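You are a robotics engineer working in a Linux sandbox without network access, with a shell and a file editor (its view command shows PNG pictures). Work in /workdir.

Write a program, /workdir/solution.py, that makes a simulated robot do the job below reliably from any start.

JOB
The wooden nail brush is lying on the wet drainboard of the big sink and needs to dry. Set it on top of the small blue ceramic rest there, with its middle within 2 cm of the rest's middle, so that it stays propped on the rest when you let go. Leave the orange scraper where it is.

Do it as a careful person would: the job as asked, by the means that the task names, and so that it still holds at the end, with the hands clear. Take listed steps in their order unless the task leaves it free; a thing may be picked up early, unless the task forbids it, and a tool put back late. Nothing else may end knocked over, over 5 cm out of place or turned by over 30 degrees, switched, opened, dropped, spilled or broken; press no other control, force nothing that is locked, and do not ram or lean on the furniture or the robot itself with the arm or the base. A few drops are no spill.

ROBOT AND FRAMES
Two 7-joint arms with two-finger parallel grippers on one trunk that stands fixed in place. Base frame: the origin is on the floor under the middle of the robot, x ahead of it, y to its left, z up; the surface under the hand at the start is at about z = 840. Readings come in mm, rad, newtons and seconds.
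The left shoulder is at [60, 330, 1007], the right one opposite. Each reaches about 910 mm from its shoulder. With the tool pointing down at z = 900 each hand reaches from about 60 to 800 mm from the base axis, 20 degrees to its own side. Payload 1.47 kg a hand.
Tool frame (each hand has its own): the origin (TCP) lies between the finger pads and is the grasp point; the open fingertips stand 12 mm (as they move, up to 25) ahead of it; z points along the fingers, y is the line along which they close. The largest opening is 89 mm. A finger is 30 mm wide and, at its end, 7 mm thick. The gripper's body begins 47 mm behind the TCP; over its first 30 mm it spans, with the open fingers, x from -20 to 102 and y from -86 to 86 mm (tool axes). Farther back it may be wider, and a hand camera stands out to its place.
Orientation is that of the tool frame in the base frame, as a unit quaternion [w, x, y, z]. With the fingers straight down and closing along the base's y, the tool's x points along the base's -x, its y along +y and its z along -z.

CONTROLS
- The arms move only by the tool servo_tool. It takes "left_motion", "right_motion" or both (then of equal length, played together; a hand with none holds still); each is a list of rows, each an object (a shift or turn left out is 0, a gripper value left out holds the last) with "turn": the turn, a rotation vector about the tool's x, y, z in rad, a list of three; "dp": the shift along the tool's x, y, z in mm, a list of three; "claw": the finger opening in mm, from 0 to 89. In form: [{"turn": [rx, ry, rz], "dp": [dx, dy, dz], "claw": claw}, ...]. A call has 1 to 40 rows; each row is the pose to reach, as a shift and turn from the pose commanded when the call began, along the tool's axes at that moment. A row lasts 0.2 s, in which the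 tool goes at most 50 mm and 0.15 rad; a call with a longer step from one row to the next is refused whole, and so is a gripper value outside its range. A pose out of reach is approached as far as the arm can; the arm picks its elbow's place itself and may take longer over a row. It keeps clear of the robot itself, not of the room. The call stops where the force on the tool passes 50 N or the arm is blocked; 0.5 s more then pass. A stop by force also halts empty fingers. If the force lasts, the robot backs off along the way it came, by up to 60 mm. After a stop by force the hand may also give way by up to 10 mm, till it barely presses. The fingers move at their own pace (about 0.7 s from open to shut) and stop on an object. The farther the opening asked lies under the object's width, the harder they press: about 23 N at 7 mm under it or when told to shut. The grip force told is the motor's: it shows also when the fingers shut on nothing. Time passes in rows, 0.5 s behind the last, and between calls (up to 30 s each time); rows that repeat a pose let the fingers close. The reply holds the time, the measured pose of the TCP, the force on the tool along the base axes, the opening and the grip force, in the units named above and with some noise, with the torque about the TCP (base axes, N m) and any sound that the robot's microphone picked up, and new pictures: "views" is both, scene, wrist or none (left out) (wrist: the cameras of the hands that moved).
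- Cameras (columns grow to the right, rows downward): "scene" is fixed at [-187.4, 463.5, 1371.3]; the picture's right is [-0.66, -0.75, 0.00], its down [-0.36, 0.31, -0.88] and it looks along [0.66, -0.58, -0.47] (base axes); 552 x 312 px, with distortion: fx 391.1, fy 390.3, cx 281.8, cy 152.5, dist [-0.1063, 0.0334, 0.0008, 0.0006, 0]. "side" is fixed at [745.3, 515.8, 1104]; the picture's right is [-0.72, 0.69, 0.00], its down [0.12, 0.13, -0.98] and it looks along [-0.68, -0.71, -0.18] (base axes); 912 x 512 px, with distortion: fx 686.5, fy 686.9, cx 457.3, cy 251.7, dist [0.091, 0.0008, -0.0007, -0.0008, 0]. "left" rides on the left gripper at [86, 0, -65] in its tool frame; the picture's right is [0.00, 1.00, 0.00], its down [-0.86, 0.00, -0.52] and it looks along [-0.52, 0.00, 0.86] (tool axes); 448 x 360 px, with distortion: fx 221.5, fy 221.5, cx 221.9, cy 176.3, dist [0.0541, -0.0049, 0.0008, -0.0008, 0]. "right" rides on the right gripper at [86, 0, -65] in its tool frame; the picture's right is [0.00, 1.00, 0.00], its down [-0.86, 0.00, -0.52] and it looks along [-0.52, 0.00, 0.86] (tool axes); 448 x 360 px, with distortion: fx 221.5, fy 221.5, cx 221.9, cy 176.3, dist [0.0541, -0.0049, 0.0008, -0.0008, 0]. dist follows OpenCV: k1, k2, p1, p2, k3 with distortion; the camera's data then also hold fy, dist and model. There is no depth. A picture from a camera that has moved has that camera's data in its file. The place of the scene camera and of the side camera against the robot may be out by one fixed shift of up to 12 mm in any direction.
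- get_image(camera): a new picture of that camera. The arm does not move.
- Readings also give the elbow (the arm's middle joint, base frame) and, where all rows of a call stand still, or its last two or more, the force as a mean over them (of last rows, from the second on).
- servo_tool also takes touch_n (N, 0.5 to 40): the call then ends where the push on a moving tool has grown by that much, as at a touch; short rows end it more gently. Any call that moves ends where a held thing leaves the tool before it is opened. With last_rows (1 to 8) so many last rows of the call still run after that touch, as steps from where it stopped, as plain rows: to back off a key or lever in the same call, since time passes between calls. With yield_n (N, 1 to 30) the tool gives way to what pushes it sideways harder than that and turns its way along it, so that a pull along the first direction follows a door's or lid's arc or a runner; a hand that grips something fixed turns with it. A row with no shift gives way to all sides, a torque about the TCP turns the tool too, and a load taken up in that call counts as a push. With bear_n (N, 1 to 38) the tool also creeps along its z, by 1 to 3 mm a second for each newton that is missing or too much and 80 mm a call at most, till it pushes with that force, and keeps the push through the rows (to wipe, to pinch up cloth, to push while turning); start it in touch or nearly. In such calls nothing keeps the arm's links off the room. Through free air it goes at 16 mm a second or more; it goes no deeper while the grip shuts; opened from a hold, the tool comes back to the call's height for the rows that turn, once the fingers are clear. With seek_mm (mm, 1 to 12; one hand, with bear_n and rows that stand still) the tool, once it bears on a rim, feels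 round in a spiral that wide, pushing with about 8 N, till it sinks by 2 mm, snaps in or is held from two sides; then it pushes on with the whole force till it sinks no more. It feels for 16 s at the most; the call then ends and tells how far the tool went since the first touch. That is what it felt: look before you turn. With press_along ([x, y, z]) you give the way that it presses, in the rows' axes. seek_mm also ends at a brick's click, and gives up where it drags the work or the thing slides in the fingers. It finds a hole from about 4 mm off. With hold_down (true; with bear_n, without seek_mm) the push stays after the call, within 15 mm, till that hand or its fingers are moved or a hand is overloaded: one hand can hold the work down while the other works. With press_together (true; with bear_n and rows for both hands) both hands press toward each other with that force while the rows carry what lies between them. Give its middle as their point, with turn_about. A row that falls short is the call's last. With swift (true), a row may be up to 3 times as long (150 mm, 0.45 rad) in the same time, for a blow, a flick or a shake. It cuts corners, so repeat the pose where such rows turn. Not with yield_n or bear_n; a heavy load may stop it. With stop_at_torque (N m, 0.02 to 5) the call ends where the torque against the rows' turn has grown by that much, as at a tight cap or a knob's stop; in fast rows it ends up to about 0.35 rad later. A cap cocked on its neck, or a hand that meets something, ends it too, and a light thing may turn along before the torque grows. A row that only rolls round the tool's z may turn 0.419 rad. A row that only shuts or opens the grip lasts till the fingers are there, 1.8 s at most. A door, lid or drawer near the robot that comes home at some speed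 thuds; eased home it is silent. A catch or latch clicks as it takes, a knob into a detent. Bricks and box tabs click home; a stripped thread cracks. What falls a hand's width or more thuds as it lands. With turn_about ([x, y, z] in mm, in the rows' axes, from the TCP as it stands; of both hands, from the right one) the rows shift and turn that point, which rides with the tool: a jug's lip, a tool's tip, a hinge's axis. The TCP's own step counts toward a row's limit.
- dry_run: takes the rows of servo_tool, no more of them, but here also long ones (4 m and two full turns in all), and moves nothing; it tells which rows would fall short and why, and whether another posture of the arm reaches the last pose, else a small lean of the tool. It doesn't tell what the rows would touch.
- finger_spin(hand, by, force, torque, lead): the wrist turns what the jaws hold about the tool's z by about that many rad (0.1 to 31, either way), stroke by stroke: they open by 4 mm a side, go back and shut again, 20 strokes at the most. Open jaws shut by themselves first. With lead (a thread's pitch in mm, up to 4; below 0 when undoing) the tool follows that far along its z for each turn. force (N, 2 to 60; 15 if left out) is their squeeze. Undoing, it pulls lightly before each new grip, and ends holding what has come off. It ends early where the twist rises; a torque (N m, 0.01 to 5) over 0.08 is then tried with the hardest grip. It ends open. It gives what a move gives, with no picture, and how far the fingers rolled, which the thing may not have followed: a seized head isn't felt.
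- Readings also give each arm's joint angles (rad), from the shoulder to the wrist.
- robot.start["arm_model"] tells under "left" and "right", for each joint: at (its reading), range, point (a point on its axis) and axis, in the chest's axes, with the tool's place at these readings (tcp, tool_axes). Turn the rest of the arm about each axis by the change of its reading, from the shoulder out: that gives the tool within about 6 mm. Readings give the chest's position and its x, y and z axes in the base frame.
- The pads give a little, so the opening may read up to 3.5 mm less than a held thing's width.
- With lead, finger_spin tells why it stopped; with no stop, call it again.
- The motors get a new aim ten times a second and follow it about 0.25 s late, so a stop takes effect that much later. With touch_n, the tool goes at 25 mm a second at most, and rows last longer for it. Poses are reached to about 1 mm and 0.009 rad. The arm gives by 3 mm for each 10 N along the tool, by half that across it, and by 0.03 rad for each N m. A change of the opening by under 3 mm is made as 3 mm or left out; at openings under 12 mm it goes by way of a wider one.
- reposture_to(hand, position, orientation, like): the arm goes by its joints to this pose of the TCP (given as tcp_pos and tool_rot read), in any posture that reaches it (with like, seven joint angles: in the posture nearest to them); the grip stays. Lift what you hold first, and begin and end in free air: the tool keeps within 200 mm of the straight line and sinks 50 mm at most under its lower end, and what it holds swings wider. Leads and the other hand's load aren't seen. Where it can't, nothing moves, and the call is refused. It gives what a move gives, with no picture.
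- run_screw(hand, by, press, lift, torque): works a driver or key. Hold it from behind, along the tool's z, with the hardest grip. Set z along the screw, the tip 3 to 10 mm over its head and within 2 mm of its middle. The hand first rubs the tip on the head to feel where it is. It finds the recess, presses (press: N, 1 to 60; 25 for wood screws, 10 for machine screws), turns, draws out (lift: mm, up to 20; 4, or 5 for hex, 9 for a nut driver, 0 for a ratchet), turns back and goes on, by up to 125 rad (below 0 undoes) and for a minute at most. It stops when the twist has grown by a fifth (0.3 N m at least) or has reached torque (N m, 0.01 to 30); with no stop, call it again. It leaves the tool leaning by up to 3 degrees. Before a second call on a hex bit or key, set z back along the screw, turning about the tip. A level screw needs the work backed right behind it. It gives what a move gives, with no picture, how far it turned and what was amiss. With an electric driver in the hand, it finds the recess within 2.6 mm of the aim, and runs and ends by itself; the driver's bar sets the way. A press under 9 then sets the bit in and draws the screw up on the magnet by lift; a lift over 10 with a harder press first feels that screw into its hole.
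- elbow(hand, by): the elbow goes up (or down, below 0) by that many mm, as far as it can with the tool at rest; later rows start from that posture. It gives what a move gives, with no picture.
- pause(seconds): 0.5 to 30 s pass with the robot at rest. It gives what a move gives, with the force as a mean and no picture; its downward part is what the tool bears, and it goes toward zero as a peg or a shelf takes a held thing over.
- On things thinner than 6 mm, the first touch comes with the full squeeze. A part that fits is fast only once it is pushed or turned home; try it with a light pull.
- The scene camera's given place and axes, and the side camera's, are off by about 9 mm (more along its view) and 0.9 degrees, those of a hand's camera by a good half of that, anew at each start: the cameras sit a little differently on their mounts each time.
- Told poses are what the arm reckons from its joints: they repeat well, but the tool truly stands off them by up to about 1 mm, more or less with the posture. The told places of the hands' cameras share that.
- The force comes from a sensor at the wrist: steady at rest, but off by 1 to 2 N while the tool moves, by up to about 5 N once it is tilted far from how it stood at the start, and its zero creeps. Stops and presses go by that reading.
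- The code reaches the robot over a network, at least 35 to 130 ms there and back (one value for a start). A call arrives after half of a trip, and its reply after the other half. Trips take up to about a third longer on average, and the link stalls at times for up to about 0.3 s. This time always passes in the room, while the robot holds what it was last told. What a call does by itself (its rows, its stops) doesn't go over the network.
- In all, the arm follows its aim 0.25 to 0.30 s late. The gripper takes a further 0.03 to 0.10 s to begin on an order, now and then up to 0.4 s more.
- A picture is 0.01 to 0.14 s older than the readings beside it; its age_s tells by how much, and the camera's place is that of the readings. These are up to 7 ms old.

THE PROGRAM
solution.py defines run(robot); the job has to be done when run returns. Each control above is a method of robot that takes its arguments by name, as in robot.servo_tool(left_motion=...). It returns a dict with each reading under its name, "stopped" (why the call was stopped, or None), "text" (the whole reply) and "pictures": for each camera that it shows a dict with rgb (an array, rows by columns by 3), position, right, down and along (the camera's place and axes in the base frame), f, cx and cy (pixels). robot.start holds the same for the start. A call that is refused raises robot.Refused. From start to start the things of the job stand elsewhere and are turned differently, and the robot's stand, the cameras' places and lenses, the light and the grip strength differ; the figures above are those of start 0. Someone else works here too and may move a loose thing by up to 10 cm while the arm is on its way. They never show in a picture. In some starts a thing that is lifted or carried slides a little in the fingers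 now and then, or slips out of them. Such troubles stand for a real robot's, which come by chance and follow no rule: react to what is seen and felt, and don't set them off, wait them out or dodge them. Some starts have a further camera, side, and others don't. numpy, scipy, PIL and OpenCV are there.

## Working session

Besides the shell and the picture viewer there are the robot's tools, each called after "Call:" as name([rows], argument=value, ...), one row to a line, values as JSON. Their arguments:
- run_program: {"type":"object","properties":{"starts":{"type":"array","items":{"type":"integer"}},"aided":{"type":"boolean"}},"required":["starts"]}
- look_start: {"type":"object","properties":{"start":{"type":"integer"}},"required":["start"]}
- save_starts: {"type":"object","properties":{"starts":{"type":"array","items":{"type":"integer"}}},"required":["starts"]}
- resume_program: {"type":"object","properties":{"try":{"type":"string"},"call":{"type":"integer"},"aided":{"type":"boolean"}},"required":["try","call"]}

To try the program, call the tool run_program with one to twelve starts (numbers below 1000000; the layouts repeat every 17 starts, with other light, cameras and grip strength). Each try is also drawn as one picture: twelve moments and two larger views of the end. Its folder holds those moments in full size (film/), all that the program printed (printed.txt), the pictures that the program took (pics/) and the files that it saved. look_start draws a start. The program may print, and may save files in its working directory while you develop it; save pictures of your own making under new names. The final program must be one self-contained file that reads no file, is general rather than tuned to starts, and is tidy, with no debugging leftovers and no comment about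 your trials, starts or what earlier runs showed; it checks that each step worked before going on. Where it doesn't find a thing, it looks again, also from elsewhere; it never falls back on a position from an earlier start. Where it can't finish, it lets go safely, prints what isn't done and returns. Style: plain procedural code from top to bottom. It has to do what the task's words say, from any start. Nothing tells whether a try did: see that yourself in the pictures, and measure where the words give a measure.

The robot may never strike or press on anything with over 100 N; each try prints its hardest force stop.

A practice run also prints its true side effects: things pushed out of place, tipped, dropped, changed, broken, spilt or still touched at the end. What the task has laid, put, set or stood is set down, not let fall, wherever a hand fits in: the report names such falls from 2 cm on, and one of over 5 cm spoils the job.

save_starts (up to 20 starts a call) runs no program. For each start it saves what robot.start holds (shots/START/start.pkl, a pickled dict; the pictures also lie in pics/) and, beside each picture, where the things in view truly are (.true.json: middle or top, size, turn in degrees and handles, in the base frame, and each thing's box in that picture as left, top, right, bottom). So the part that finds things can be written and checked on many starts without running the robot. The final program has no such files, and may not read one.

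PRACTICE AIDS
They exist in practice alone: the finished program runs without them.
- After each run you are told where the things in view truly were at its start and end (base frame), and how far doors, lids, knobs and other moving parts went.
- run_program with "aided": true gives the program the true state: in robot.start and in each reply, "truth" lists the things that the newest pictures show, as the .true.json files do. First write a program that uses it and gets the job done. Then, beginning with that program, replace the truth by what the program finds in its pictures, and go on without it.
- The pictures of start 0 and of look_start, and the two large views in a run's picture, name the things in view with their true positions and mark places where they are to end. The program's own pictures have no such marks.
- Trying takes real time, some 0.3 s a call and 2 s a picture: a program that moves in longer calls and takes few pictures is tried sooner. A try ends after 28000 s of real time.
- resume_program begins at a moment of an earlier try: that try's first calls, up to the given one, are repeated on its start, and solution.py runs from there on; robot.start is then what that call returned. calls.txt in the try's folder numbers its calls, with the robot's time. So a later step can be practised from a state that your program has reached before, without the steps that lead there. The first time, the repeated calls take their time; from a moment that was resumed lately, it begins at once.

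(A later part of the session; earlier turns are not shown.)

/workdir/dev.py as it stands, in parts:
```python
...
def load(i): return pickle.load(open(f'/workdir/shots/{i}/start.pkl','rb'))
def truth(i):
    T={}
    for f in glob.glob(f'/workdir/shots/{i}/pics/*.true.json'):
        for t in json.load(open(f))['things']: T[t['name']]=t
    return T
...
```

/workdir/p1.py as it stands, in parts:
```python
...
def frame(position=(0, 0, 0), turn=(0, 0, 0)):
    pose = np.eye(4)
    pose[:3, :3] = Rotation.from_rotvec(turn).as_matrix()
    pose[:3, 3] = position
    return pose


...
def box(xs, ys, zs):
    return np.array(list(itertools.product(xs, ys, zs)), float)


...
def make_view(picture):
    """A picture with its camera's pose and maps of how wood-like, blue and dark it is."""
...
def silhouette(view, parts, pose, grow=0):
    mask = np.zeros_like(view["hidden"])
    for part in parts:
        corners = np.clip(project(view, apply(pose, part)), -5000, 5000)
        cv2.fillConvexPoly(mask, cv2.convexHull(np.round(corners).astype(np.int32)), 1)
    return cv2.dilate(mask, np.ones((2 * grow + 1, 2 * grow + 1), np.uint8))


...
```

```bash
cd /workdir && cat p2.py dbg.py
```

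```text
# ---------------------------------------------------------------- moving

def tool_pose(station):
    return frame(station[:3], [0, 0, station[3]]) @ frame(turn=[0, np.pi + station[4], 0])


def raised(station, by):
    return station + [0, 0, by, 0, 0]


def tool_now(job, hand):
    w, x, y, z = job["now"][hand + "_tool_rot"]
    return frame(job["now"][hand + "_tcp_pos"], Rotation.from_quat([x, y, z, w]).as_rotvec())


def station_now(job, hand):
    """The heading counts on through whole turns, so that the wrist is not wound up."""
    tool = tool_now(job, hand)
    heading = nearest(np.arctan2(-tool[0, 1], tool[1, 1]), job["heading"][hand], 2 * np.pi)
    return np.r_[tool[:3, 3], heading, np.arctan2(tool[2, 0], -tool[2, 2])]


def opening_now(job, hand):
    return job["now"][hand + "_gripper_width"]


def rows_for(job, hand, stations, claw=None):
    start, rows, turn = inv(tool_now(job, hand)), [], np.zeros(3)
    for station in stations:
        step = start @ tool_pose(station)
        short = Rotation.from_matrix(step[:3, :3]).as_rotvec()
        long = short * (1 - 2 * np.pi / max(norm(short), 1e-9))
        turn = min(short, long, key=lambda option: norm(option - turn))
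        rows.append({"dp": step[:3, 3].tolist(), "turn": turn.tolist()})
        if claw is not None:
            rows[-1]["claw"] = float(claw)
    return rows


def servo(job, hand, rows, **options):
    job["now"] = job["robot"].servo_tool(**{hand + "_motion": rows}, **options)
    job["heading"][hand] = station_now(job, hand)[3]
    return job["now"]["stopped"]


def move(job, hand, goal, claw=None, pace=30.0):
    """Go to a station in a straight line, easing in and out. Tells whether the hand got there."""
    for _ in range(8):
        start = station_now(job, hand)
        way = goal - start
        count = max(norm(way[:3]) / pace, norm(way[3:]) / 0.09, 1.0)
        share = min(1.0, 26 / count)
        t = np.linspace(0, 1, int(np.ceil(count * share)) + 1)[1:]
        if servo(job, hand, rows_for(job, hand, start + np.outer(t * t * (3 - 2 * t), way * share), claw)):
            return False
        if share == 1.0:
            break
    miss = goal - station_now(job, hand)
    return norm(miss[:3]) < 6 and norm(miss[3:]) < 0.05


def feel(job, hand, goal, pace, force=2.5):
    """Go slowly to a station. Tells whether a touch stopped the hand on the way."""
    start = station_now(job, hand)
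    count = int(np.clip(np.ceil(max(norm((goal - start)[:3]) / pace, norm((goal - start)[3:]) / 0.05)), 1, 40))
    return bool(servo(job, hand, rows_for(job, hand, np.linspace(start, goal, count + 1)[1:]), touch_n=force))


def set_claw(job, hand, opening):
    servo(job, hand, [{"claw": float(opening)}] * 3)
    return opening_now(job, hand)


def reachable(job, hand, stations):
    path = [station_now(job, hand)]
    for station in stations:
        path += list(np.linspace(path[-1], station, int(abs(station[3] - path[-1][3]) / 0.8) + 2)[1:])
    try:
        return "short" not in job["robot"].dry_run(**{hand + "_motion": rows_for(job, hand, path[1:])})["text"]
    except job["robot"].Refused:
        return False


# ---- DEV LOGGING
def _wrap():
    import functools, time
    g=globals(); last={}
    def err(pose,name):
        t=last.get(name)
        if pose is None: return 'None'
        s=f"{np.round(pose[:3,3],1)} h{np.degrees(heading_of(pose)):.1f} tilt{np.degrees(np.arccos(min(1,abs(pose[2,2])))):.1f}"
        if t: s+=f" ERR {np.round(pose[:3,3]-t['centre']-[0,0,6.8] if name=='nail brush' else pose[:3,3]-t['centre']+[0,0,7.3],1)} {np.degrees(nearest(heading_of(pose)-np.radians(t['yaw']),0,np.pi)):.1f} truetilt {t['tilt']}"
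        return s
    def mk(name):
        f=g[name]
        def w(*a,**k):
            r=f(*a,**k)
            job=a[0] if isinstance(a[0],dict) and 'robot' in a[0] else None
            if name=='servo':
                for t in job['now'].get('truth',[]): last[t['name']]=t
                if r: print(f"   [{job['now']['time']:.1f}] stopped: {r[:110]}",np.round(station_now(job,a[1]),2))
            elif name in('spot_brush','spot_rest'): print('   ',name,'hand' if 'tool' in a[0] else 'fixed',err(r[0],'nail brush' if name=='spot_brush' else 'chopstick rest'),f'q{r[1]:.2f}')
            elif name=='see_hold': print('    hold',r,np.round(job['hold'][:3,3],1),f"pitch {np.degrees(np.arctan2(job['hold'][2,0],-job['hold'][0,0])):.1f} w {opening_now(job,job['hand'])}",err(job['brush'],'nail brush'))
            elif name=='fit_mount': print('    mount',np.round((inv(a[2])@r[0])[:3,3],1),round(r[1],2))
            elif name=='find_board': print('    board',np.round(r[0][:2,3],1),round(np.degrees(heading_of(r[0])),1),round(r[1],2))
            elif name=='reachable':
                if not r: print('    unreachable',np.round(a[2][-1],2))
            elif name=='choose_placing': print(f"[{job['now']['time']:.1f}]",name,None if r is None else (np.round(r,2),'room',np.round(clearance(job,r,42,job['hold']),1),'off',np.round(apply(inv(job['rest']),(tool_pose(r)@job['hold'])[:3,3]),1),'phi',round(np.degrees(nearest(r[3]-heading_of(job['rest']),0,np.pi)))))
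            elif name=='get_ready': print(f"[{job['now']['time']:.1f}]",name,r and (r[0],np.round(r[2],2)))
            else: print(f"[{job['now']['time']:.1f}]",name,r)
            return r
        g[name]=w
    for n in 'servo spot_brush spot_rest see_hold fit_mount find_board reachable choose_placing get_ready pick_up carry lower_onto_rest let_go stays_on_rest search put_back'.split(): mk(n)
    SPOT.update(brush=g['spot_brush'],rest=g['spot_rest'])
    r0=g['run']
    def run(robot):
        np.set_printoptions(suppress=True)
        for t in robot.start.get('truth',[]): last[t['name']]=t
        import io,contextlib
        buf=io.StringIO()
        try:
            with contextlib.redirect_stdout(buf): r0(robot)
        finally:
            open('log.txt','w').write(buf.getvalue())
            print('\n'.join(l for l in buf.getvalue().splitlines() if l[:1] not in '[ '))
    g['run']=run
_wrap()
```

```bash
cd /workdir && cat p3.py
```

```text
# ---------------------------------------------------------------- planning

def hand_points(opening):
    """Points on the outside of the hand, in the tool frame."""
    tip, half = fingertip(opening), opening / 2
    profile = [(8, 0), (8, 7), (8, 14), (10.7, 15), (10.7, 26), (11, 37), (17, 42), (30, 58), (44, 72)]
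    fingers = [box((-15, 0, 15), (-half - out, half + out), [tip - up]) for out, up in profile]
    return np.vstack(fingers + [box((-38, 38), (-50, 0, 50), [-47]), box((70, 102), (-20, 20), [-47]),
                                box([-68], (-20, 20), [-72]), box((-55, 55), (-55, 55), (-150, -280))])


def clearance(job, station, opening, hold=None, shifts=((0, 0, 0),)):
    """How far the hand and what it holds stay from the rim and the backsplash, for each shift of the station."""
    points = hand_points(opening)
    if hold is not None:
        points = np.vstack([points, apply(hold, BRUSH_POINTS)])
    points = apply(tool_pose(station), points) + np.asarray(shifts, float)[:, None]
    x, y, z = np.moveaxis(apply(inv(job["board"]), points), -1, 0)
    inside = np.minimum(x - FRONT_RIM, y - SIDE_RIM) + RIM_RADIUS
    above = z - RIM_HEIGHT + RIM_RADIUS
    rim = np.hypot(np.maximum(inside, 0), np.maximum(above, 0)) + np.minimum(np.maximum(inside, above), 0)
    return np.minimum(rim - RIM_RADIUS, BACKSPLASH - x).min(1)


def widest_opening(job, station, openings):
    return next((opening for opening in openings if clearance(job, station, opening)[0] > 4), openings[-1])


def strain(job, hand, station):
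    """A cost that rises as the arm nears its full stretch or the wrist the end of its roll."""
    shoulder = apply(inv(tool_pose(station)), SHOULDER[hand])
    stretch = np.hypot(norm(shoulder[:2]) - 76, shoulder[2] + 247)
    now = station_now(job, hand)
    bearing = [np.arctan2(s[1] - SHOULDER[hand][1], s[0] - SHOULDER[hand][0]) for s in (now, station)]
    turn = station[3] - now[3] - (bearing[1] - bearing[0])
    roll = job["now"][hand + "_joint angles"][6] + (turn if hand == "left" else -turn)
    return 0.4 * max(stretch - 600, 0) + 20 * max(stretch - 635, 0) + 60 * max(abs(roll) - 2.7, 0)


def new_hold(lean):
    """The brush's pose in the tool frame when the hand takes it at its middle with this lean."""
    return frame([0, 0, PAD]) @ inv(tool_pose([0, 0, 3, 0, lean]))


def station_for(hold, middle, heading):
    """The station at which the held brush lies level, with its middle here."""
    tool = frame(middle, [0, 0, heading]) @ inv(hold)
    heading = nearest(np.arctan2(-tool[0, 1], tool[1, 1]), heading, 2 * np.pi)
    return np.r_[tool[:3, 3], heading, np.arctan2(tool[2, 0], -tool[2, 2])]


def viewpoint(station):
    """Over a station on the rest and drawn back, so that the camera sees the rest past the brush."""
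    back = 66 + 35 * station[4]
    return station + [back * np.cos(station[3]), back * np.sin(station[3]), CARRY_HEIGHT, 0, 0]


def placings(job, hand, hold):
    """Costs and stations for laying the brush on the rest.

    Best is lengthwise and centred; near the rim or the end of the reach it may go askew or a little off centre.
    """
    rest = job["rest"]
    offsets = box(np.linspace(-12, 12, 9), np.linspace(-3, 3, 5), [0])
    shifts = offsets @ rest[:3, :3].T
    middle = apply(rest, [0, 0, REST[2] + BRISTLES[2]])
    first = nearest(heading_of(rest), job["heading"][hand], np.pi)
    options = []
    for step in range(-36, 37):
        station = station_for(hold, middle, first + step * np.pi / 18)
        cost = strain(job, hand, station) + strain(job, hand, viewpoint(station)) + 14 * abs(np.sin(step * np.pi / 18))
        if cost < 150:
            room = clearance(job, station, 42, hold, shifts) - job["margin"]
            costs = cost + abs(offsets) @ [0.7, 3.5, 0] + 2 * np.maximum(10 - room, 0) + 10 * np.maximum(2 - room, 0)
            options.append((costs.min(), station + np.r_[shifts[costs.argmin()], 0, 0]))
    return options


def grasps(job, hand):
    """Plans for the whole job with this hand, best first: cost, hold, grasp station and station on the rest."""
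    brush, heading = job["brush"], job["heading"][hand]
    plans = []
    for lean in (0.0, 0.25, 0.45, 0.62):
        hold = new_hold(lean)
        ends = placings(job, hand, hold)
        for half_turns in range(-2, 3):
            grasp = station_for(hold, brush[:3, 3], nearest(heading_of(brush), heading, np.pi) + half_turns * np.pi)
            cost = (40 * lean + 2 * abs(grasp[3] - heading) + strain(job, hand, grasp)
                    + strain(job, hand, raised(grasp, LOOK_HEIGHT)) + 4 * max(8 - clearance(job, grasp, 46)[0], 0))
            plans += [(cost + end_cost + 3 * abs(end[3] - grasp[3]), hold, grasp, end) for end_cost, end in ends]
    return sorted((plan for plan in plans if plan[0] < 400), key=lambda plan: plan[0])


def choose_grasp(job, hand):
    for _, hold, grasp, end in grasps(job, hand)[:40]:
        if reachable(job, hand, [raised(grasp, LOOK_HEIGHT), grasp, raised(grasp, 60), viewpoint(end), end]):
            return hold, grasp
    return None


def choose_placing(job, hand):
    heading = job["heading"][hand]
    options = sorted(placings(job, hand, job["hold"]), key=lambda option: option[0] + 6 * abs(option[1][3] - heading))
    return next((end for _, end in options[:20] if reachable(job, hand, [viewpoint(end), end])), None)


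# ---------------------------------------------------------------- looking

def hand_view(job, hand, picture):
    """A view of a hand camera. Open fingers in sight tell how the camera sits on its mount."""
    view, tool, opening = make_view(picture), tool_now(job, hand), opening_now(job, hand)
    mount = job["mounts"].setdefault(hand, {"told": inv(tool) @ view["pose"], "fitted": None, "support": 0.35})
    if opening > OPEN - 2 and mount["support"] < 0.95:
        fitted, support = fit_mount(view, tool, mount["told"], opening)
        if support > mount["support"]:
            mount.update(fitted=fitted, support=support)
    view["tool"] = tool
    view["pose"] = tool @ (mount["told"] if mount["fitted"] is None else mount["fitted"])
    knuckles = [box((-18, 18), s * (opening / 2 + np.array([-2, 25])), fingertip(opening) - np.array([36, 60]))
                for s in (-1, 1)]
    view["hidden"] = silhouette(view, finger_shape(opening) + knuckles, tool, grow=2)
    return view


def look(job, hand):
    servo(job, hand, [{"dp": [0, 0, 0]}], views="wrist")
    return hand_view(job, hand, job["now"]["pictures"][hand])


def fixed_views(job):
    names = [name for name in job["robot"].start["pictures"] if name not in SHOULDER]
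    return [make_view(job["robot"].get_image(camera=name)["pictures"][name]) for name in names]


def spot_in(job, thing, views):
    """The thing's pose from the view that shows it best; the hand cameras are the more exact."""
    best, best_quality = None, 0.0
    for view in views:
        pose, quality = SPOT[thing](view, job["board"])
        quality *= 1.0 if "tool" in view else 0.7
        if quality > best_quality:
            best, best_quality = pose, quality
    return best


def travel(job, hand, goal, claw=OPEN):
    """Take the empty hand to a station by way of the air over the rim."""
    start = station_now(job, hand)
    safe = job["board"][2, 3] + RIM_HEIGHT + 60
    if start[2] < safe:
        move(job, hand, raised(start, safe - start[2]), pace=15)
    return move(job, hand, goal, claw)


def use_hand(job, hand):
    """Make room for this hand: the other goes out to its own side."""
    if job["hand"] != hand:
        idle = OTHER[hand]
        travel(job, idle, np.array([300, np.sign(SHOULDER[idle][1]) * 450, 1100, job["heading"][idle], 0]))
        job["hand"] = hand


def look_over(job, hand, point, height):
    """A view of a point of the board from above, with the hand turned only as far as its wrist needs."""
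    options = []
    for heading in job["heading"][hand] + np.radians(np.arange(-180, 181, 30)):
        for back in (0.3 * height, 0.7 * height, 1.2 * height):
            station = np.array([point[0] - back * np.cos(heading), point[1] - back * np.sin(heading),
                                job["board"][2, 3] + height, heading, 0])
            if clearance(job, station, OPEN)[0] > 40 and station[0] > 250:
                cost = strain(job, hand, station) + 8 * abs(heading - job["heading"][hand]) + 0.05 * back
                options.append((cost, station))
    for _, station in sorted(options, key=lambda option: option[0])[:8]:
        if reachable(job, hand, [station]):
            travel(job, hand, station)
            break
    return look(job, hand)


def search(job, thing):
    """Look for a thing with all cameras, and then from places along the board."""
    hand = job["hand"] or "right"
    views = [look(job, "left"), look(job, "right")] + fixed_views(job)
    job[thing] = spot_in(job, thing, views)
    for x, y in ((150, -195), (400, -195), (580, -195), (60, -320), (60, -70), (330, -330), (330, -60)):
        if job[thing] is None:
            use_hand(job, hand)
            job[thing] = spot_in(job, thing, [look_over(job, hand, apply(job["board"], [x, y, 0]), 220)])
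    return job[thing] is not None


def survey(job):
    """Find the board, the brush and the rest in the first pictures, and the board from elsewhere if need be."""
    pictures = job["robot"].start["pictures"]
    job["overviews"] = [hand_view(job, hand, pictures[hand]) for hand in SHOULDER]
    fixed = [make_view(picture) for name, picture in pictures.items() if name not in SHOULDER]
    job["board"], contrast = find_board(job["overviews"])
    for hand, y in (("left", 200), ("right", -100)):
        if contrast < 0.2:
            use_hand(job, hand)
            travel(job, hand, np.array([380, y, 1200, job["heading"][hand], 0]))
            job["overviews"].append(look(job, hand))
            job["board"], contrast = find_board(job["overviews"])
    for thing in SPOT:
        job[thing] = spot_in(job, thing, job["overviews"] + fixed)
    return contrast >= 0.2


def same_place(a, b, distance, angle):
    return norm(a[:3, 3] - b[:3, 3]) < distance and abs(a[:3, 0] @ b[:3, 0]) > np.cos(angle)


def holding(job, hand):
    return GRIP + 3 < opening_now(job, hand) < 2 * WOOD[1] + 5 and job["now"][hand + "_grasp_force"] > 4


def see_hold(job, view):
    """Update where the brush sits in the fingers, and mask it in the view. Tells whether it is there."""
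    near = view["tool"] @ job["hold"]
    guesses = [near @ frame([x, 0, z], [0, pitch, 0])
               for pitch in (0, -0.25, 0.25) for z in (0, -10) for x in (0, -14, 14)]
    brush, _ = best_fit(view, WOOD_SHAPE, "wood", guesses, (12, 1, 8, 0.3, 12, 0.5))
    if brush is None:
        return False
    job["hold"], job["brush"] = inv(view["tool"]) @ brush, brush
    view["hidden"] |= silhouette(view, [BRUSH_POINTS], brush, grow=1)
    return True


# ---------------------------------------------------------------- the steps of the job

def pick_up(job, hand, hold, grasp):
    """Come down on the brush in stages, looking at each, and take it. Tells whether it is in the hand."""
    opening = widest_opening(job, grasp, (58, 52, 47, 43))
    for height in (LOOK_HEIGHT, 42, 0):
        if height == LOOK_HEIGHT:
            arrived = travel(job, hand, raised(grasp, height))
        elif height:
            arrived = move(job, hand, raised(grasp, height), opening, pace=15)
        else:
            move(job, hand, raised(grasp, 36), pace=5)
            arrived = not feel(job, hand, grasp, pace=3.5, force=4) or station_now(job, hand)[2] < grasp[2] + 4
        view, expected = look(job, hand), job["brush"]
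        job["brush"], _ = spot_brush(view, job["board"])
        if not arrived or job["brush"] is None or not same_place(job["brush"], expected, 6 + height / 6, 0.15):
            print("The brush is not where it was, or the way to it is blocked; looking again.")
            return False
        grasp = station_for(hold, job["brush"][:3, 3], nearest(heading_of(job["brush"]), grasp[3], np.pi))
    set_claw(job, hand, GRIP)
    job["hold"], job["origin"] = hold, station_now(job, hand)
    if holding(job, hand) and see_hold(job, look(job, hand)):
        return True
    print("The fingers did not get the brush; trying again.")
    set_claw(job, hand, opening)
    job["brush"] = None
    return False


def carry(job, hand, goal):
    """Carry the brush to a station, no higher than it takes to clear the rest and the rim."""
    start = station_now(job, hand)
    for extra in (0, 12, 24, 36):
        path = np.linspace(raised(start, goal[2] + extra - start[2]), raised(goal, extra), 15)
        if min(clearance(job, station, 2 * WOOD[1], job["hold"])[0] for station in path) > 5:
            break
    if path[0][2] > start[2] + 3:
        move(job, hand, path[0], pace=10)
    return holding(job, hand) and move(job, hand, path[-1], pace=20) and holding(job, hand)


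def find_rest_while_holding(job, hand):
    """Look at the rest past the brush. Tells whether the hand camera shows it whole and where it was expected."""
    view, expected = look(job, hand), job["rest"]
    if not (holding(job, hand) and see_hold(job, view)):
        return False
    job["rest"], quality = spot_rest(view, job["board"])
    if job["rest"] is not None:
        return quality > 0.6 and same_place(job["rest"], expected, 15, 0.3)
    print("The rest is not where it was; looking for it.")
    job["rest"] = spot_in(job, "rest", fixed_views(job))
    return False


def over_rest(job, brush):
    """Whether the brush's middle is well inside the rest's top, at the height of lying on it."""
    x, y, z = apply(inv(job["rest"]), brush[:3, 3])
    return abs(x) < 16 and abs(y) < 5.5 and abs(z - REST[2] - BRISTLES[2]) < 6 and brush[2, 2] > np.cos(0.12)


def lower_onto_rest(job, hand, end):
    """Lower the brush till it touches. Tells whether it is the rest that bears it, in the right place."""
    planned = tool_pose(end) @ job["hold"]
    if not carry(job, hand, raised(end, 14)):
        return False
    view = look(job, hand)
    if not see_hold(job, view):
        return False
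    elsewhere, quality = spot_rest(view, job["board"])
    if quality > 0.6 and not same_place(elsewhere, job["rest"], 6, 0.3):
        job["rest"] = elsewhere
        return False
    end = station_for(job["hold"], planned[:3, 3], nearest(heading_of(planned), end[3], 2 * np.pi))
    move(job, hand, raised(end, max(station_now(job, hand)[2] - end[2], 14)), pace=5)
    touched = feel(job, hand, raised(end, 5), pace=3) or feel(job, hand, raised(end, -7), pace=0.8, force=2)
    if not (holding(job, hand) and see_hold(job, look(job, hand))):
        return False
    if touched and job["brush"][2, 3] > planned[2, 3] + 4:
        job["margin"] += 3
        return False
    return touched and over_rest(job, job["brush"])


def let_go(job, hand):
    """Open a little and see whether the brush stays put; if it tips, take hold of it again."""
    before = job["brush"]
    set_claw(job, hand, widest_opening(job, station_now(job, hand), (48, 45, 42)))
    after, _ = best_fit(look(job, hand), WOOD_SHAPE, "wood", [before], (6, 6, 3, 2, 8, 6))
    if after is not None and norm(after[:2, 3] - before[:2, 3]) < 2.5 and over_rest(job, after):
        job["hold"] = None
        return True
    print("The brush does not stay put; taking hold of it again.")
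    set_claw(job, hand, GRIP)
    return False


def set_on_rest(job, hand):
    """Bring the held brush to the rest and leave it there. Tells whether that worked."""
    for _ in range(8):
        if job["rest"] is None or not holding(job, hand):
            break
        end = choose_placing(job, hand)
        if end is None:
            break
        carry(job, hand, viewpoint(end))
        if find_rest_while_holding(job, hand):
            end = choose_placing(job, hand)
            if end is not None and lower_onto_rest(job, hand, end) and let_go(job, hand):
                return True
    return False


def put_back(job, hand):
    """Set the brush down where it was taken, if it is still in the hand, and open the fingers."""
    if holding(job, hand):
        print("Setting the brush down again.")
        origin = job["origin"]
        if carry(job, hand, raised(origin, REST[2] + CARRY_HEIGHT)):
            feel(job, hand, raised(origin, -20), pace=2)
    else:
        print("The brush has slipped out of the fingers; looking for it.")
    set_claw(job, hand, widest_opening(job, station_now(job, hand), (52, 47, 43)))
    job["hold"] = job["brush"] = None


def stays_on_rest(job, hand):
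    """Draw the hand clear, wait, and see whether the brush lies on the rest."""
    above = raised(station_now(job, hand), LOOK_HEIGHT - 20)
    move(job, hand, raised(station_now(job, hand), 30), pace=6)
    move(job, hand, above, pace=15)
    set_claw(job, hand, OPEN)
    job["robot"].pause(seconds=1.5)
    view = look(job, hand)
    job["brush"], _ = spot_brush(view, job["board"])
    uncovered, quality = spot_rest(view, job["board"])
    if quality > 0.7:
        job["rest"] = uncovered
    return job["brush"] is not None and over_rest(job, job["brush"])


def get_ready(job):
    """Choose the hand and its grasp. A hand that is new to the job first takes a look over the board."""
    plans = {hand: grasps(job, hand) for hand in SHOULDER}
    hands = sorted((hand for hand in plans if plans[hand]), key=lambda hand: plans[hand][0][0] + 25 * (hand != job["hand"]))
    for hand in hands:
        use_hand(job, hand)
        if hand not in job["checked"]:
            job["checked"].add(hand)
            view = look_over(job, hand, apply(job["board"], [220, -195, 0]), 200)
            job["overviews"].append(view)
            job["board"], _ = find_board(job["overviews"])
            for thing in SPOT:
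                pose, quality = SPOT[thing](view, job["board"])
                if quality > 0.75:
                    job[thing] = pose
        plan = choose_grasp(job, hand)
        if plan is not None:
            return hand, *plan
    return None


def do_job(job):
    """Returns what is not done, or None."""
    if not survey(job):
        return "the drainboard was not found"
    for _ in range(12):
        for thing in SPOT:
            if job[thing] is None and not search(job, thing):
                return f"the {thing} was not found"
        plan = get_ready(job)
        if plan is None:
            return "neither hand reaches both the brush and the rest"
        hand, hold, grasp = plan
        if not pick_up(job, hand, hold, grasp):
            travel(job, hand, raised(station_now(job, hand), max(grasp[2] + LOOK_HEIGHT - station_now(job, hand)[2], 0)))
        elif not set_on_rest(job, hand):
            put_back(job, hand)
            travel(job, hand, raised(station_now(job, hand), LOOK_HEIGHT))
        elif stays_on_rest(job, hand):
            return None
    return "the brush would not stay on the rest"


def run(robot):
    job = {"robot": robot, "now": robot.start, "heading": {"left": 0.0, "right": 0.0}, "mounts": {},
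           "hand": None, "checked": set(), "hold": None, "margin": 0.0}
    trouble = do_job(job)
    if job["hand"]:
        here = station_now(job, job["hand"])
        travel(job, job["hand"], raised(here, max(BOARD_Z + 180 - here[2], 0)))
    print(f"Not done: {trouble}." if trouble else "The brush lies on the rest.")
```

```bash
cd /workdir && ls runs runs/006*; cat runs/006_start0/log.txt; echo ------; cat runs/006_start1/log.txt
```

```text
runs:
002_start0
003_start0
003_start10
003_start13
003_start2
004_start12
004_start14
004_start3
005_start11
005_start6
006_start0
006_start1

runs/006_start0:
calls.txt
film
film.png
log.txt
pics
printed.txt
solution.py

runs/006_start1:
calls.txt
film
film.png
log.txt
pics
printed.txt
solution.py
    mount [-0.5 -0.4  0.5] 0.49
    mount [ 1.2 -1.6 12.2] 0.85
    board [279.  225.5] -0.3 0.72
    spot_brush hand None q0.00
    spot_brush hand [333.1 -34.  855.1] h-0.7 tilt2.0 ERR [ 0.1  1.  -8.7] -0.7 truetilt 0 q0.94
    spot_brush fixed [323.5 -50.2 865.2] h-3.4 tilt3.6 ERR [ -9.5 -15.2   1.4] -3.4 truetilt 0 q0.96
    spot_brush fixed [332.4 -40.2 864.8] h-0.3 tilt1.2 ERR [-0.6 -5.2  1. ] -0.3 truetilt 0 q0.98
    spot_rest hand [356.3 134.3 840. ] h-17.5 tilt0.0 ERR [-2.7  0.3  0.3] -0.5 truetilt 0 q0.77
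    spot_rest hand [359.2 131.3 839.9] h-15.6 tilt0.0 ERR [ 0.2 -2.7  0.2] 1.4 truetilt 0 q0.88
    spot_rest fixed [334.2 123.1 840. ] h-24.1 tilt0.0 ERR [-24.8 -10.9   0.3] -7.1 truetilt 0 q0.75
    spot_rest fixed None q0.00
    mount [-2.  -0.2  3.2] 0.7
    board [279.  225.5] -0.3 0.72
    spot_brush hand [525.5   2.9 868.9] h0.7 tilt2.6 ERR [192.5  37.9   5.1] 0.7 truetilt 0 q0.55
    spot_rest hand [359.3 132.5 839.9] h-16.3 tilt0.0 ERR [ 0.3 -1.5  0.2] 0.7 truetilt 0 q0.85
[8.9] get_ready ('left', array([333.13, -33.96, 871.08,  -0.01,  -0.  ]))
    mount [-2.  -0.4  3.3] 0.99
    spot_brush hand [333.1 -35.5 862.1] h0.1 tilt1.6 ERR [ 0.1 -0.5 -1.7] 0.1 truetilt 0 q0.94
    spot_brush hand [332.8 -35.5 863.7] h-0.0 tilt0.2 ERR [-0.2 -0.5 -0.1] -0.0 truetilt 0 q1.00
    spot_brush hand [332.4 -35.3 863.8] h-0.1 tilt0.3 ERR [-0.6 -0.3 -0. ] -0.1 truetilt 0 q1.00
    hold True [ 0.4 -0.  16.4] pitch 0.2 w 36.0 [332.5 -35.8 863.8] h0.2 tilt0.2 ERR [-0.5 -0.8  0. ] 0.2 truetilt 0
[22.8] pick_up True
[22.8] choose_placing (array([359.65, 132.57, 894.83,   0.07,  -0.  ]), 'room', array([45.3]), 'off', array([-0. ,  0. , 38.5]), 'phi', 20)
[27.2] carry True
    hold True [ 0.3 -0.  16.5] pitch 0.1 w 36.0 [424.9 136.8 908.8] h3.6 tilt0.3 ERR [-0.1 -0.2 -0. ] -0.4 truetilt 1
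    spot_rest hand [358.9 133.6 839.6] h-16.3 tilt0.0 ERR [-0.1 -0.4 -0.1] 0.7 truetilt 0 q0.95
[28.1] choose_placing (array([359.14, 133.57, 894.61,  -0.28,  -0.  ]), 'room', array([44.9]), 'off', array([-0. ,  0. , 38.5]), 'phi', 0)
[29.8] carry True
    hold True [ 0.3 -0.  16.4] pitch 0.2 w 36.0 [359.4 134.1 891.8] h-16.1 tilt0.1 ERR [-0.6  0.1  0. ] -0.1 truetilt 1
    spot_rest hand None q0.00
   [34.8] stopped: stopped in row 6 (left hand): the force on the tool changed by as much as was asked; the commanded pose now li [359.2  132.8  895.4   -0.28  -0.  ]
    hold True [ 0.4 -0.  16.4] pitch 0.2 w 36.0 [358.9 132.9 879. ] h-16.1 tilt0.2 ERR [-0.1 -0.1  0.2] -0.1 truetilt 1
[35.6] lower_onto_rest True
[37.9] let_go True
    spot_brush hand [358.7 132.8 878.5] h-16.0 tilt0.3 ERR [-0.3 -0.2 -0.3] 0.0 truetilt 0 q1.00
    spot_rest hand None q0.00
[45.8] stays_on_rest True
The brush lies on the rest.
------
    mount [3.6 0.3 0.3] 0.51
    mount [ 0.6  1.  -0.9] 0.77
    board [242.  221.5] 0.7 0.51
    spot_brush hand [560.9  87.4 868.6] h-1.0 tilt1.1 ERR [-2.1  3.4  4.8] -1.0 truetilt 0 q0.60
    spot_brush hand [563.6  81.5 864.3] h0.1 tilt0.9 ERR [ 0.6 -2.5  0.5] 0.1 truetilt 0 q0.97
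    spot_brush fixed [555.2  93.8 865.6] h0.4 tilt0.7 ERR [-7.8  9.8  1.8] 0.4 truetilt 0 q0.99
    spot_brush fixed [564.6  92.1 862.7] h-0.6 tilt3.3 ERR [ 1.6  8.1 -1.1] -0.6 truetilt 0 q0.98
    spot_rest hand [428.  144.9 840. ] h-40.0 tilt0.0 ERR [2.  0.9 0.3] 0.0 truetilt 0 q0.90
    spot_rest hand [426.5 141.4 840. ] h-39.1 tilt0.0 ERR [ 0.5 -2.6  0.3] 0.9 truetilt 0 q0.87
    spot_rest fixed None q0.00
    spot_rest fixed None q0.00
    mount [4.3 0.1 0.1] 0.81
    board [243.5 221.5] 0.7 0.52
    spot_brush hand [565.   84.3 865.3] h-0.0 tilt0.2 ERR [2.  0.3 1.5] -0.0 truetilt 0 q0.97
    spot_rest hand [427.9 144.4 840. ] h-38.5 tilt0.0 ERR [1.9 0.4 0.3] 1.5 truetilt 0 q0.90
[8.2] get_ready ('left', array([565.03,  84.33, 881.25,  -0.  ,  -0.  ]))
    mount [4.3 0.1 0. ] 0.71
    spot_brush hand [563.7  84.2 865.3] h0.2 tilt0.6 ERR [0.7 0.2 1.5] 0.2 truetilt 0 q0.99
    spot_brush hand [570.6 168.9 865.6] h1.1 tilt0.2 ERR [ 0.6 -1.1  1.8] 0.1 truetilt 0 q0.91
The brush is not where it was, or the way to it is blocked; looking again.
[15.1] pick_up False
[17.3] get_ready ('left', array([570.63, 168.85, 881.61,   3.16,  -0.  ]))
    mount [4.6 0.8 0.2] 0.35
    spot_brush hand [569.2 169.6 864. ] h0.8 tilt1.6 ERR [-0.8 -0.4  0.2] -0.2 truetilt 0 q0.94
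    spot_brush hand [569.6 169.5 864.4] h0.8 tilt1.6 ERR [-0.4 -0.5  0.6] -0.2 truetilt 0 q0.99
    spot_brush hand [570.2 169.5 864.3] h0.9 tilt1.4 ERR [ 0.2 -0.5  0.5] -0.1 truetilt 0 q0.92
    hold True [-0.2 -0.1 16.5] pitch 0.7 w 36.0 [569.3 169.7 864.3] h-179.4 tilt0.6 ERR [-0.7 -0.3  0.5] -0.4 truetilt 0
[36.7] pick_up True
[36.7] choose_placing (array([428.17, 144.03, 894.99,   2.47,  -0.01]), 'room', array([155.6]), 'off', array([ 0. , -0. , 38.5]), 'phi', 0)
[41.8] carry True
    hold True [ 0.6 -0.1 21.4] pitch -1.7 w 36.0 [377.3 185.4 903.3] h141.4 tilt2.4 ERR [-0.7 -0.6 -0.5] 0.4 truetilt 1
    spot_rest hand [424.9 143.6 839.7] h-40.0 tilt0.0 ERR [-1.1 -0.4  0. ] -0.0 truetilt 0 q0.95
[42.6] choose_placing (array([423.93, 144.29, 899.61,   2.44,   0.03]), 'room', array([151.]), 'off', array([ 0. ,  0. , 38.5]), 'phi', 0)
[44.1] carry True
    hold True [ 0.6 -0.1 21.5] pitch -1.8 w 36.0 [424.3 143.3 892.2] h140.1 tilt0.3 ERR [-0.7  0.3 -0.6] 0.1 truetilt 1
    spot_rest hand None q0.00
   [49.1] stopped: stopped in row 8 (left hand): the force on the tool changed by as much as was asked; the commanded pose now li [424.4  144.4  900.3    2.45   0.03]
    hold True [ 0.6 -0.1 21.4] pitch -1.6 w 36.0 [425.4 143.6 879. ] h140.0 tilt0.4 ERR [-0.6  0.6  0.2] -0.0 truetilt 1
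[49.9] lower_onto_rest True
[52.0] let_go True
    mount [4.5 0.9 0.5] 0.43
    spot_brush hand [424.8 143.9 878.1] h-40.0 tilt1.0 ERR [-1.2  0.9 -0.7] -0.0 truetilt 0 q0.94
    spot_rest hand None q0.00
[59.7] stays_on_rest True
The brush lies on the rest.
```

```bash
cd /workdir && ls runs/006_start0/pics; cat runs/006_start0/calls.txt | cut -c1-150; cat shots/0/pics/*right*.true.json | head -c 1500
```

```text
000_left.json
000_left.png
000_right.json
000_right.png
000_scene.json
000_scene.png
000_side.json
000_side.png
005_left.json
005_left.png
009_left.json
009_left.png
011_left.json
011_left.png
015_left.json
015_left.png
018_left.json
018_left.png
023_left.json
023_left.png
026_left.json
026_left.png
031_left.json
031_left.png
033_left.json
033_left.png
040_left.json
040_left.png
1 5.5 s servo_tool
2 5.6 s dry_run
3 8.0 s servo_tool
4 8.9 s servo_tool
5 10.5 s dry_run
6 12.2 s servo_tool
7 13.0 s servo_tool
8 14.9 s servo_tool
9 15.7 s servo_tool
10 16.6 s servo_tool
11 19.4 s servo_tool
12 20.3 s servo_tool
13 22.0 s servo_tool
14 22.8 s servo_tool
15 23.0 s dry_run
16 24.6 s servo_tool
17 27.2 s servo_tool
18 28.1 s servo_tool
19 28.3 s dry_run
20 29.8 s servo_tool
21 30.6 s servo_tool
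22 31.5 s servo_tool
23 32.9 s servo_tool
24 34.8 s servo_tool
25 35.6 s servo_tool
26 37.1 s servo_tool
27 37.9 s servo_tool
28 39.6 s servo_tool
29 41.2 s servo_tool
30 42.9 s servo_tool
31 45.0 s pause
32 45.8 s servo_tool
33 46.9 s servo_tool
{"time_s": 0.0, "things": [{"name": "nail brush", "centre": [333.0, -35.0, 857.0], "size": [95.0, 36.0, 34.0], "yaw": -180.0, "tilt": 0, "foot_top_z": [840.0, 874.0], "box": [250, 25, 290, 117]}, {"name": "chopstick rest", "centre": [359.0, 134.0, 847.0], "size": [52.0, 16.0, 15.0], "yaw": -17.0, "tilt": 0, "foot_top_z": [840.0, 855.0], "box": [375, 71, 419, 116]}, {"name": "dough scraper", "centre": [549.0, 20.0, 841.0], "size": [120.0, 80.0, 3.0], "yaw": 180.0, "tilt": 0, "foot_top_z": [840.0, 843.0], "box": [258, 177, 313, 231]}]}
```

View /workdir/runs/006_start0/film.png

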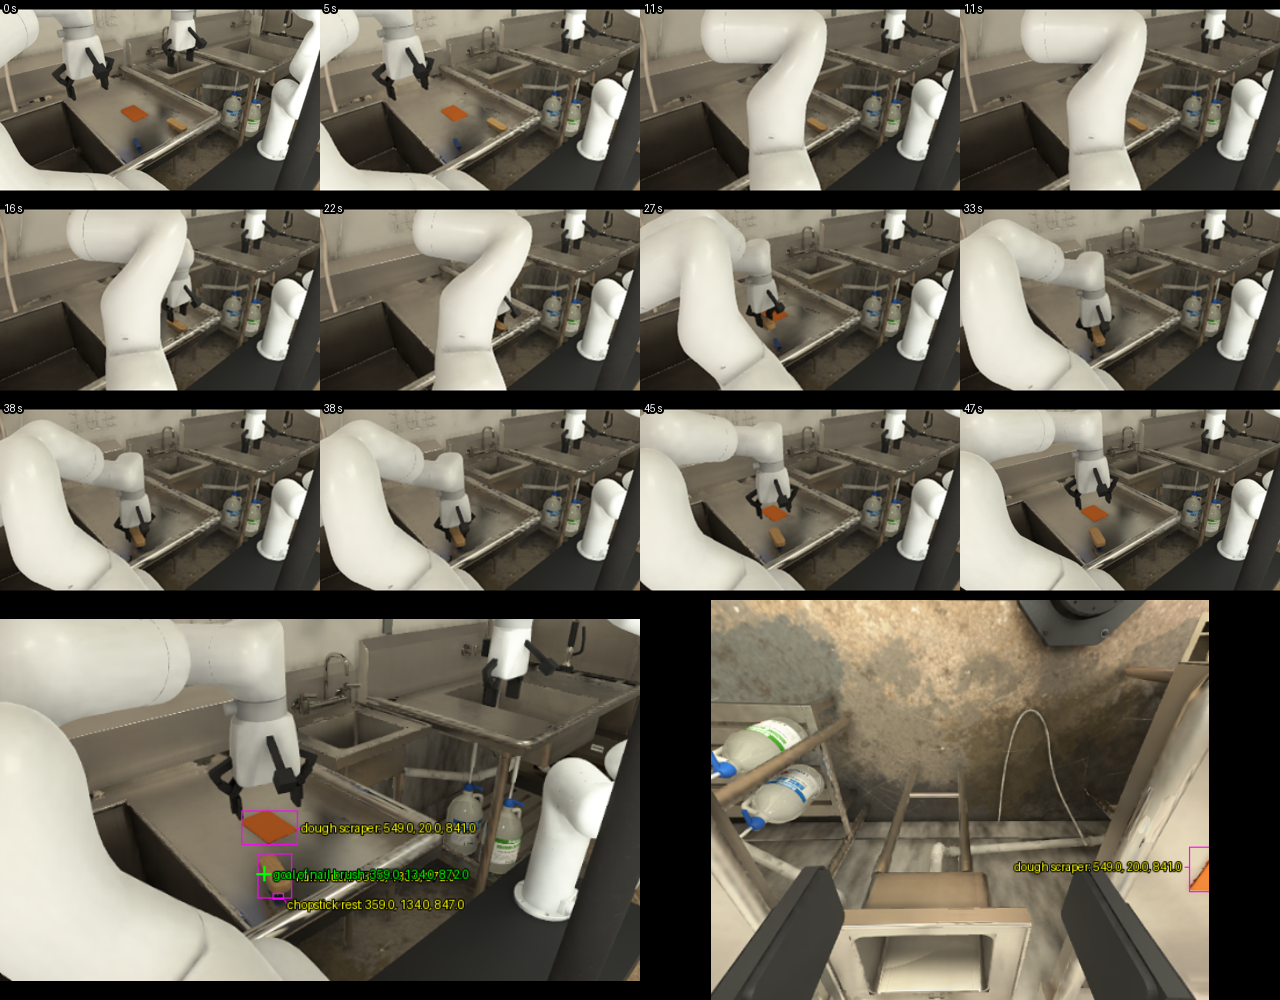

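View /workdir/runs/006_start0/pics/005_left.png

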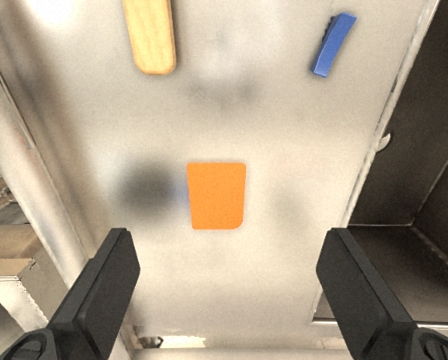

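```bash
cd /workdir && cat runs/006_start0/pics/005_left.json | head -c 1500; echo; cat dev.py t1.py
```

```text
{"position": [350.7, 28.9, 1105.5], "right": [-0.0014, 1.0, 0.0006], "down": [0.8554, 0.0008, 0.518], "along": [0.518, 0.0012, -0.8554], "f": 221.5, "cx": 221.9, "cy": 176.3, "fy": 221.5, "dist": [0.0541, -0.0049, 0.0008, -0.0008, 0], "model": "radial", "age_s": 0.037}
import pickle, json, glob, numpy as np, cv2
def load(i): return pickle.load(open(f'/workdir/shots/{i}/start.pkl','rb'))
def truth(i):
    T={}
    for f in glob.glob(f'/workdir/shots/{i}/pics/*.true.json'):
        for t in json.load(open(f))['things']: T[t['name']]=t
    return T
def proj(p,P):
    Q=(np.asarray(P,float)-p['position'])@np.array([p['right'],p['down'],p['along']]).T
    x,y=Q[...,0]/Q[...,2],Q[...,1]/Q[...,2]; k1,k2,p1,p2,k3=p.get('dist',[0]*5); r=x*x+y*y
    g=1+k1*r+k2*r*r+k3*r**3
    u=np.stack([p['f']*(x*g+2*p1*x*y+p2*(r+2*x*x))+p['cx'],p.get('fy',p['f'])*(y*g+p1*(r+2*y*y)+2*p2*x*y)+p['cy']],-1)
    u[(Q[...,2]<10)|(r>2.5)]=-1e4
    return u
def ortho(p,z=840,x0=150,x1=950,y0=-350,y1=350,s=2):
    X,Y=np.meshgrid(np.arange(x1,x0,-s),np.arange(y1,y0,-s),indexing='ij')
    u=proj(p,np.stack([X,Y,X*0+z],-1)).astype(np.float32)
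    return cv2.remap(p['rgb'],u[...,0],u[...,1],cv2.INTER_LINEAR)
from p1 import *
import dev,sys,time
def tool(r,h):
    q=r[h+'_tool_rot']; return frame(r[h+'_tcp_pos'],Rotation.from_quat([q[1],q[2],q[3],q[0]]).as_rotvec())
for i in map(int,sys.argv[1:]):
    s=dev.load(i); T=dev.truth(i); V={c:make_view(p) for c,p in s['pictures'].items()}; t=time.time(); q=[]
    for h in('left','right'):
        v=V[h]; tl=tool(s,h); m,sup=fit_mount(v,tl,inv(tl)@v['pose'],s[h+'_gripper_width']); q.append(round(sup,2))
        if sup>.4: v['pose']=tl@m
        v['hidden']=silhouette(v,finger_shape(88.8)+[box((-20,20),(s*45,s*90),(-45,-22)) for s in (-1,1)],tl,3)
    t1=time.time(); B,c=find_board([V['left'],V['right']]); t2=time.time()
    print(i,'cal',[float(a) for a in q],'board',np.round(B[:2,3]),round(np.degrees(heading_of(B)),1),round(c,2),'t',round(t1-t,1),round(t2-t1,1),'rest in board',np.round(apply(inv(B),T['chopstick rest']['centre'])[:2]-[FRONT_RIM,SIDE_RIM]),'brush',np.round(apply(inv(B),T['nail brush']['centre'])[:2]-[FRONT_RIM,SIDE_RIM]))
    for nm,f in (('nail brush',spot_brush),('chopstick rest',spot_rest)):
        o=[]
        for c,v in V.items():
            r=f(v,B)
            o.append(f'{c}: -' if r is None else f"{c}: {norm(r[0][:2,3]-T[nm]['centre'][:2]):.1f}mm {np.degrees(nearest(heading_of(r[0])-np.radians(T[nm]['yaw']),0,np.pi)):.0f}d z{r[0][2,3]:.0f} q{r[1]:.2f}")
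        print('     ',nm[:5],' | '.join(o))
```

```bash
cd /workdir && cat > t2.py <<'EOF'
from p1 import *
import dev,json,glob
from PIL import Image
def loadpic(f):
    p=json.load(open(f[:-4]+'.json')); p['rgb']=np.array(Image.open(f).convert('RGB')); return p
def stats(p,T):
    v=make_view(p); out={}
    log = np.log(v["image"] + 8)
    red, yellow, light = log[..., 0] - log[..., 1], log[..., 1] - log[..., 2], v["image"].mean(-1)
    steel = (light >= np.percentile(light, 45)) & (light < 240) & (abs(red) < 0.2) & (abs(yellow) < 0.25)
    red, yellow = red - np.median(red[steel]), yellow - np.median(yellow[steel])
    for nm,sh,dz in (('nail brush',[box((-30,30),(-8,8),[0])],16),('dough scraper',[box((-40,40),(-25,25),[0])],1)):
        t=T[nm]; m=silhouette(v,sh,frame(np.add(t['centre'],[0,0,dz]),[0,0,np.radians(t['yaw'])]))>0
        if m.sum()>20: out[nm]=(np.round(np.median(v['image'][m],0)),round(float(np.median(red[m])),2),round(float(np.median(yellow[m])),2),round(float(v['wood'][m].mean()),2))
    return out
if __name__=='__main__':
    print(stats(loadpic('runs/006_start0/pics/005_left.png'),dev.truth(0)))
    for i in range(17):
        s=dev.load(i)
        for c,p in s['pictures'].items(): print(i,c,*[f"{k[:5]} {v}" for k,v in stats(p,dev.truth(i)).items()])
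EOF
python3 t2.py | sed 's/array//g; s/, dtype=float32//g'
```

```text
{'nail brush': (([254., 239., 163.]), -0.01, 0.25, 1.0), 'dough scraper': (([254., 165.,  72.]), 0.35, 0.66, 0.66)}
0 scene nail  (([152., 120.,  75.]), 0.19, 0.31, 0.95) dough (([165.,  83.,  31.]), 0.59, 0.71, 0.05)
0 right nail  (([237., 183., 113.]), 0.16, 0.29, 1.0) dough (([234., 120.,  44.]), 0.55, 0.74, 0.0)
0 left dough (([251., 137.,  51.]), 0.51, 0.77, 0.0)
0 side nail  (([215., 175., 118.]), 0.17, 0.25, 1.0) dough (([205., 108.,  45.]), 0.58, 0.67, 0.0)
1 scene nail  (([160., 125.,  79.]), 0.19, 0.3, 0.99) dough (([171.,  91.,  43.]), 0.54, 0.54, 0.0)
1 right nail  (([206., 160., 101.]), 0.17, 0.31, 1.0) dough (([222., 114.,  44.]), 0.57, 0.72, 0.0)
1 left nail  (([183., 147.,  95.]), 0.16, 0.29, 0.83) dough (([205., 107.,  36.]), 0.58, 0.82, 0.04)
1 side nail  (([189., 154., 106.]), 0.14, 0.24, 0.99) dough (([213., 128.,  82.]), 0.42, 0.31, 0.1)
2 scene nail  (([171., 140., 100.]), 0.14, 0.23, 0.95) dough (([176.,  99.,  57.]), 0.49, 0.42, 0.0)
2 right nail  (([168., 134.,  88.]), 0.16, 0.3, 1.0) dough (([40., 39., 36.]), -0.01, -0.02, 0.01)
2 left nail  (([202., 160., 105.]), 0.15, 0.28, 1.0) dough (([211., 110.,  42.]), 0.56, 0.74, 0.0)
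2 side nail  (([149., 120.,  83.]), 0.18, 0.26, 1.0) dough (([179.,  92.,  31.]), 0.6, 0.86, 0.0)
3 scene nail  (([182., 141.,  94.]), 0.15, 0.26, 1.0) dough (([202., 108.,  56.]), 0.5, 0.49, 0.0)
3 right nail  (([216., 167., 109.]), 0.16, 0.3, 1.0) dough (([239., 124.,  49.]), 0.54, 0.74, 0.0)
3 left nail  (([246., 185., 120.]), 0.17, 0.31, 1.0) dough (([255., 142.,  54.]), 0.45, 0.78, 0.0)
3 side nail  (([194., 154., 112.]), 0.14, 0.2, 0.85) dough (([222., 136.,  96.]), 0.38, 0.23, 0.34)
4 scene nail  (([208., 160.,  99.]), 0.18, 0.3, 1.0) dough (([219., 110.,  34.]), 0.58, 0.88, 0.0)
4 right nail  (([194., 151.,  94.]), 0.17, 0.31, 0.96) dough (([208., 108.,  41.]), 0.55, 0.73, 0.0)
4 left nail  (([68., 65., 56.]), -0.02, -0.03, 0.31) dough (([73., 58., 50.]), 0.17, 0.12, 0.02)
4 side nail  (([211., 168., 110.]), 0.14, 0.24, 1.0) dough (([222., 122.,  60.]), 0.5, 0.49, 0.0)
5 scene nail  (([178., 147., 109.]), 0.16, 0.25, 1.0)
5 right dough (([184.,  95.,  37.]), 0.57, 0.75, 0.0)
5 left nail  (([216., 180., 127.]), 0.15, 0.28, 1.0) dough (([48., 49., 49.]), -0.04, -0.06, 0.01)
5 side nail  (([201., 162., 128.]), 0.12, 0.16, 0.61) dough (([221., 131.,  91.]), 0.42, 0.27, 0.12)
6 scene nail  (([180., 135.,  91.]), 0.17, 0.3, 0.92) dough (([198.,  98.,  42.]), 0.56, 0.68, 0.02)
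6 right nail  (([182., 140.,  93.]), 0.16, 0.29, 0.83) dough (([202., 102.,  40.]), 0.56, 0.74, 0.0)
6 left nail  (([197., 154., 102.]), 0.17, 0.3, 1.0) dough (([47., 44., 42.]), -0.03, -0.05, 0.01)
6 side nail  (([179., 134.,  86.]), 0.18, 0.3, 1.0) dough (([194.,  93.,  33.]), 0.6, 0.8, 0.0)
7 scene nail  (([187., 155., 122.]), 0.11, 0.13, 0.36) dough (([199., 119.,  78.]), 0.45, 0.34, 0.05)
7 right nail  (([216., 174., 124.]), 0.16, 0.28, 1.0) dough (([220., 118.,  50.]), 0.55, 0.72, 0.0)
7 left nail  (([246., 192., 132.]), 0.14, 0.26, 1.0) dough (([240., 124.,  47.]), 0.53, 0.8, 0.0)
7 side nail  (([187., 153., 119.]), 0.13, 0.19, 0.74) dough (([186., 113.,  82.]), 0.41, 0.24, 0.15)Traceback (most recent call last):
  File "/workdir/t2.py", line 20, in <module>
    for c,p in s['pictures'].items(): print(i,c,*[f"{k[:5]} {v}" for k,v in stats(p,dev.truth(i)).items()])
                                                                            ~~~~~^^^^^^^^^^^^^^^^
  File "/workdir/t2.py", line 13, in stats
    t=T[nm]; m=silhouette(v,sh,frame(np.add(t['centre'],[0,0,dz]),[0,0,np.radians(t['yaw'])]))>0
      ~^^^^
KeyError: 'dough scraper'
```

```bash
cd /workdir && cat > mont.py <<'EOF'
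import sys,cv2,numpy as np
out=sys.argv[1]; fs=sys.argv[2:]
ims=[]
for f in fs:
    im=cv2.resize(cv2.imread(f),(448,360)); cv2.putText(im,'/'.join(f.split('/')[-3::2]),(4,352),0,0.45,(0,255,0),1); ims.append(im)
while len(ims)%3: ims.append(np.zeros_like(ims[0]))
cv2.imwrite(out,np.vstack([np.hstack(ims[i:i+3]) for i in range(0,len(ims),3)]))
EOF
python3 mont.py v/m.png $(ls runs/006_start0/pics/0[0-9][1-9]_left.png runs/006_start0/pics/040_left.png | tail -9)
```

```text
(no output)
```

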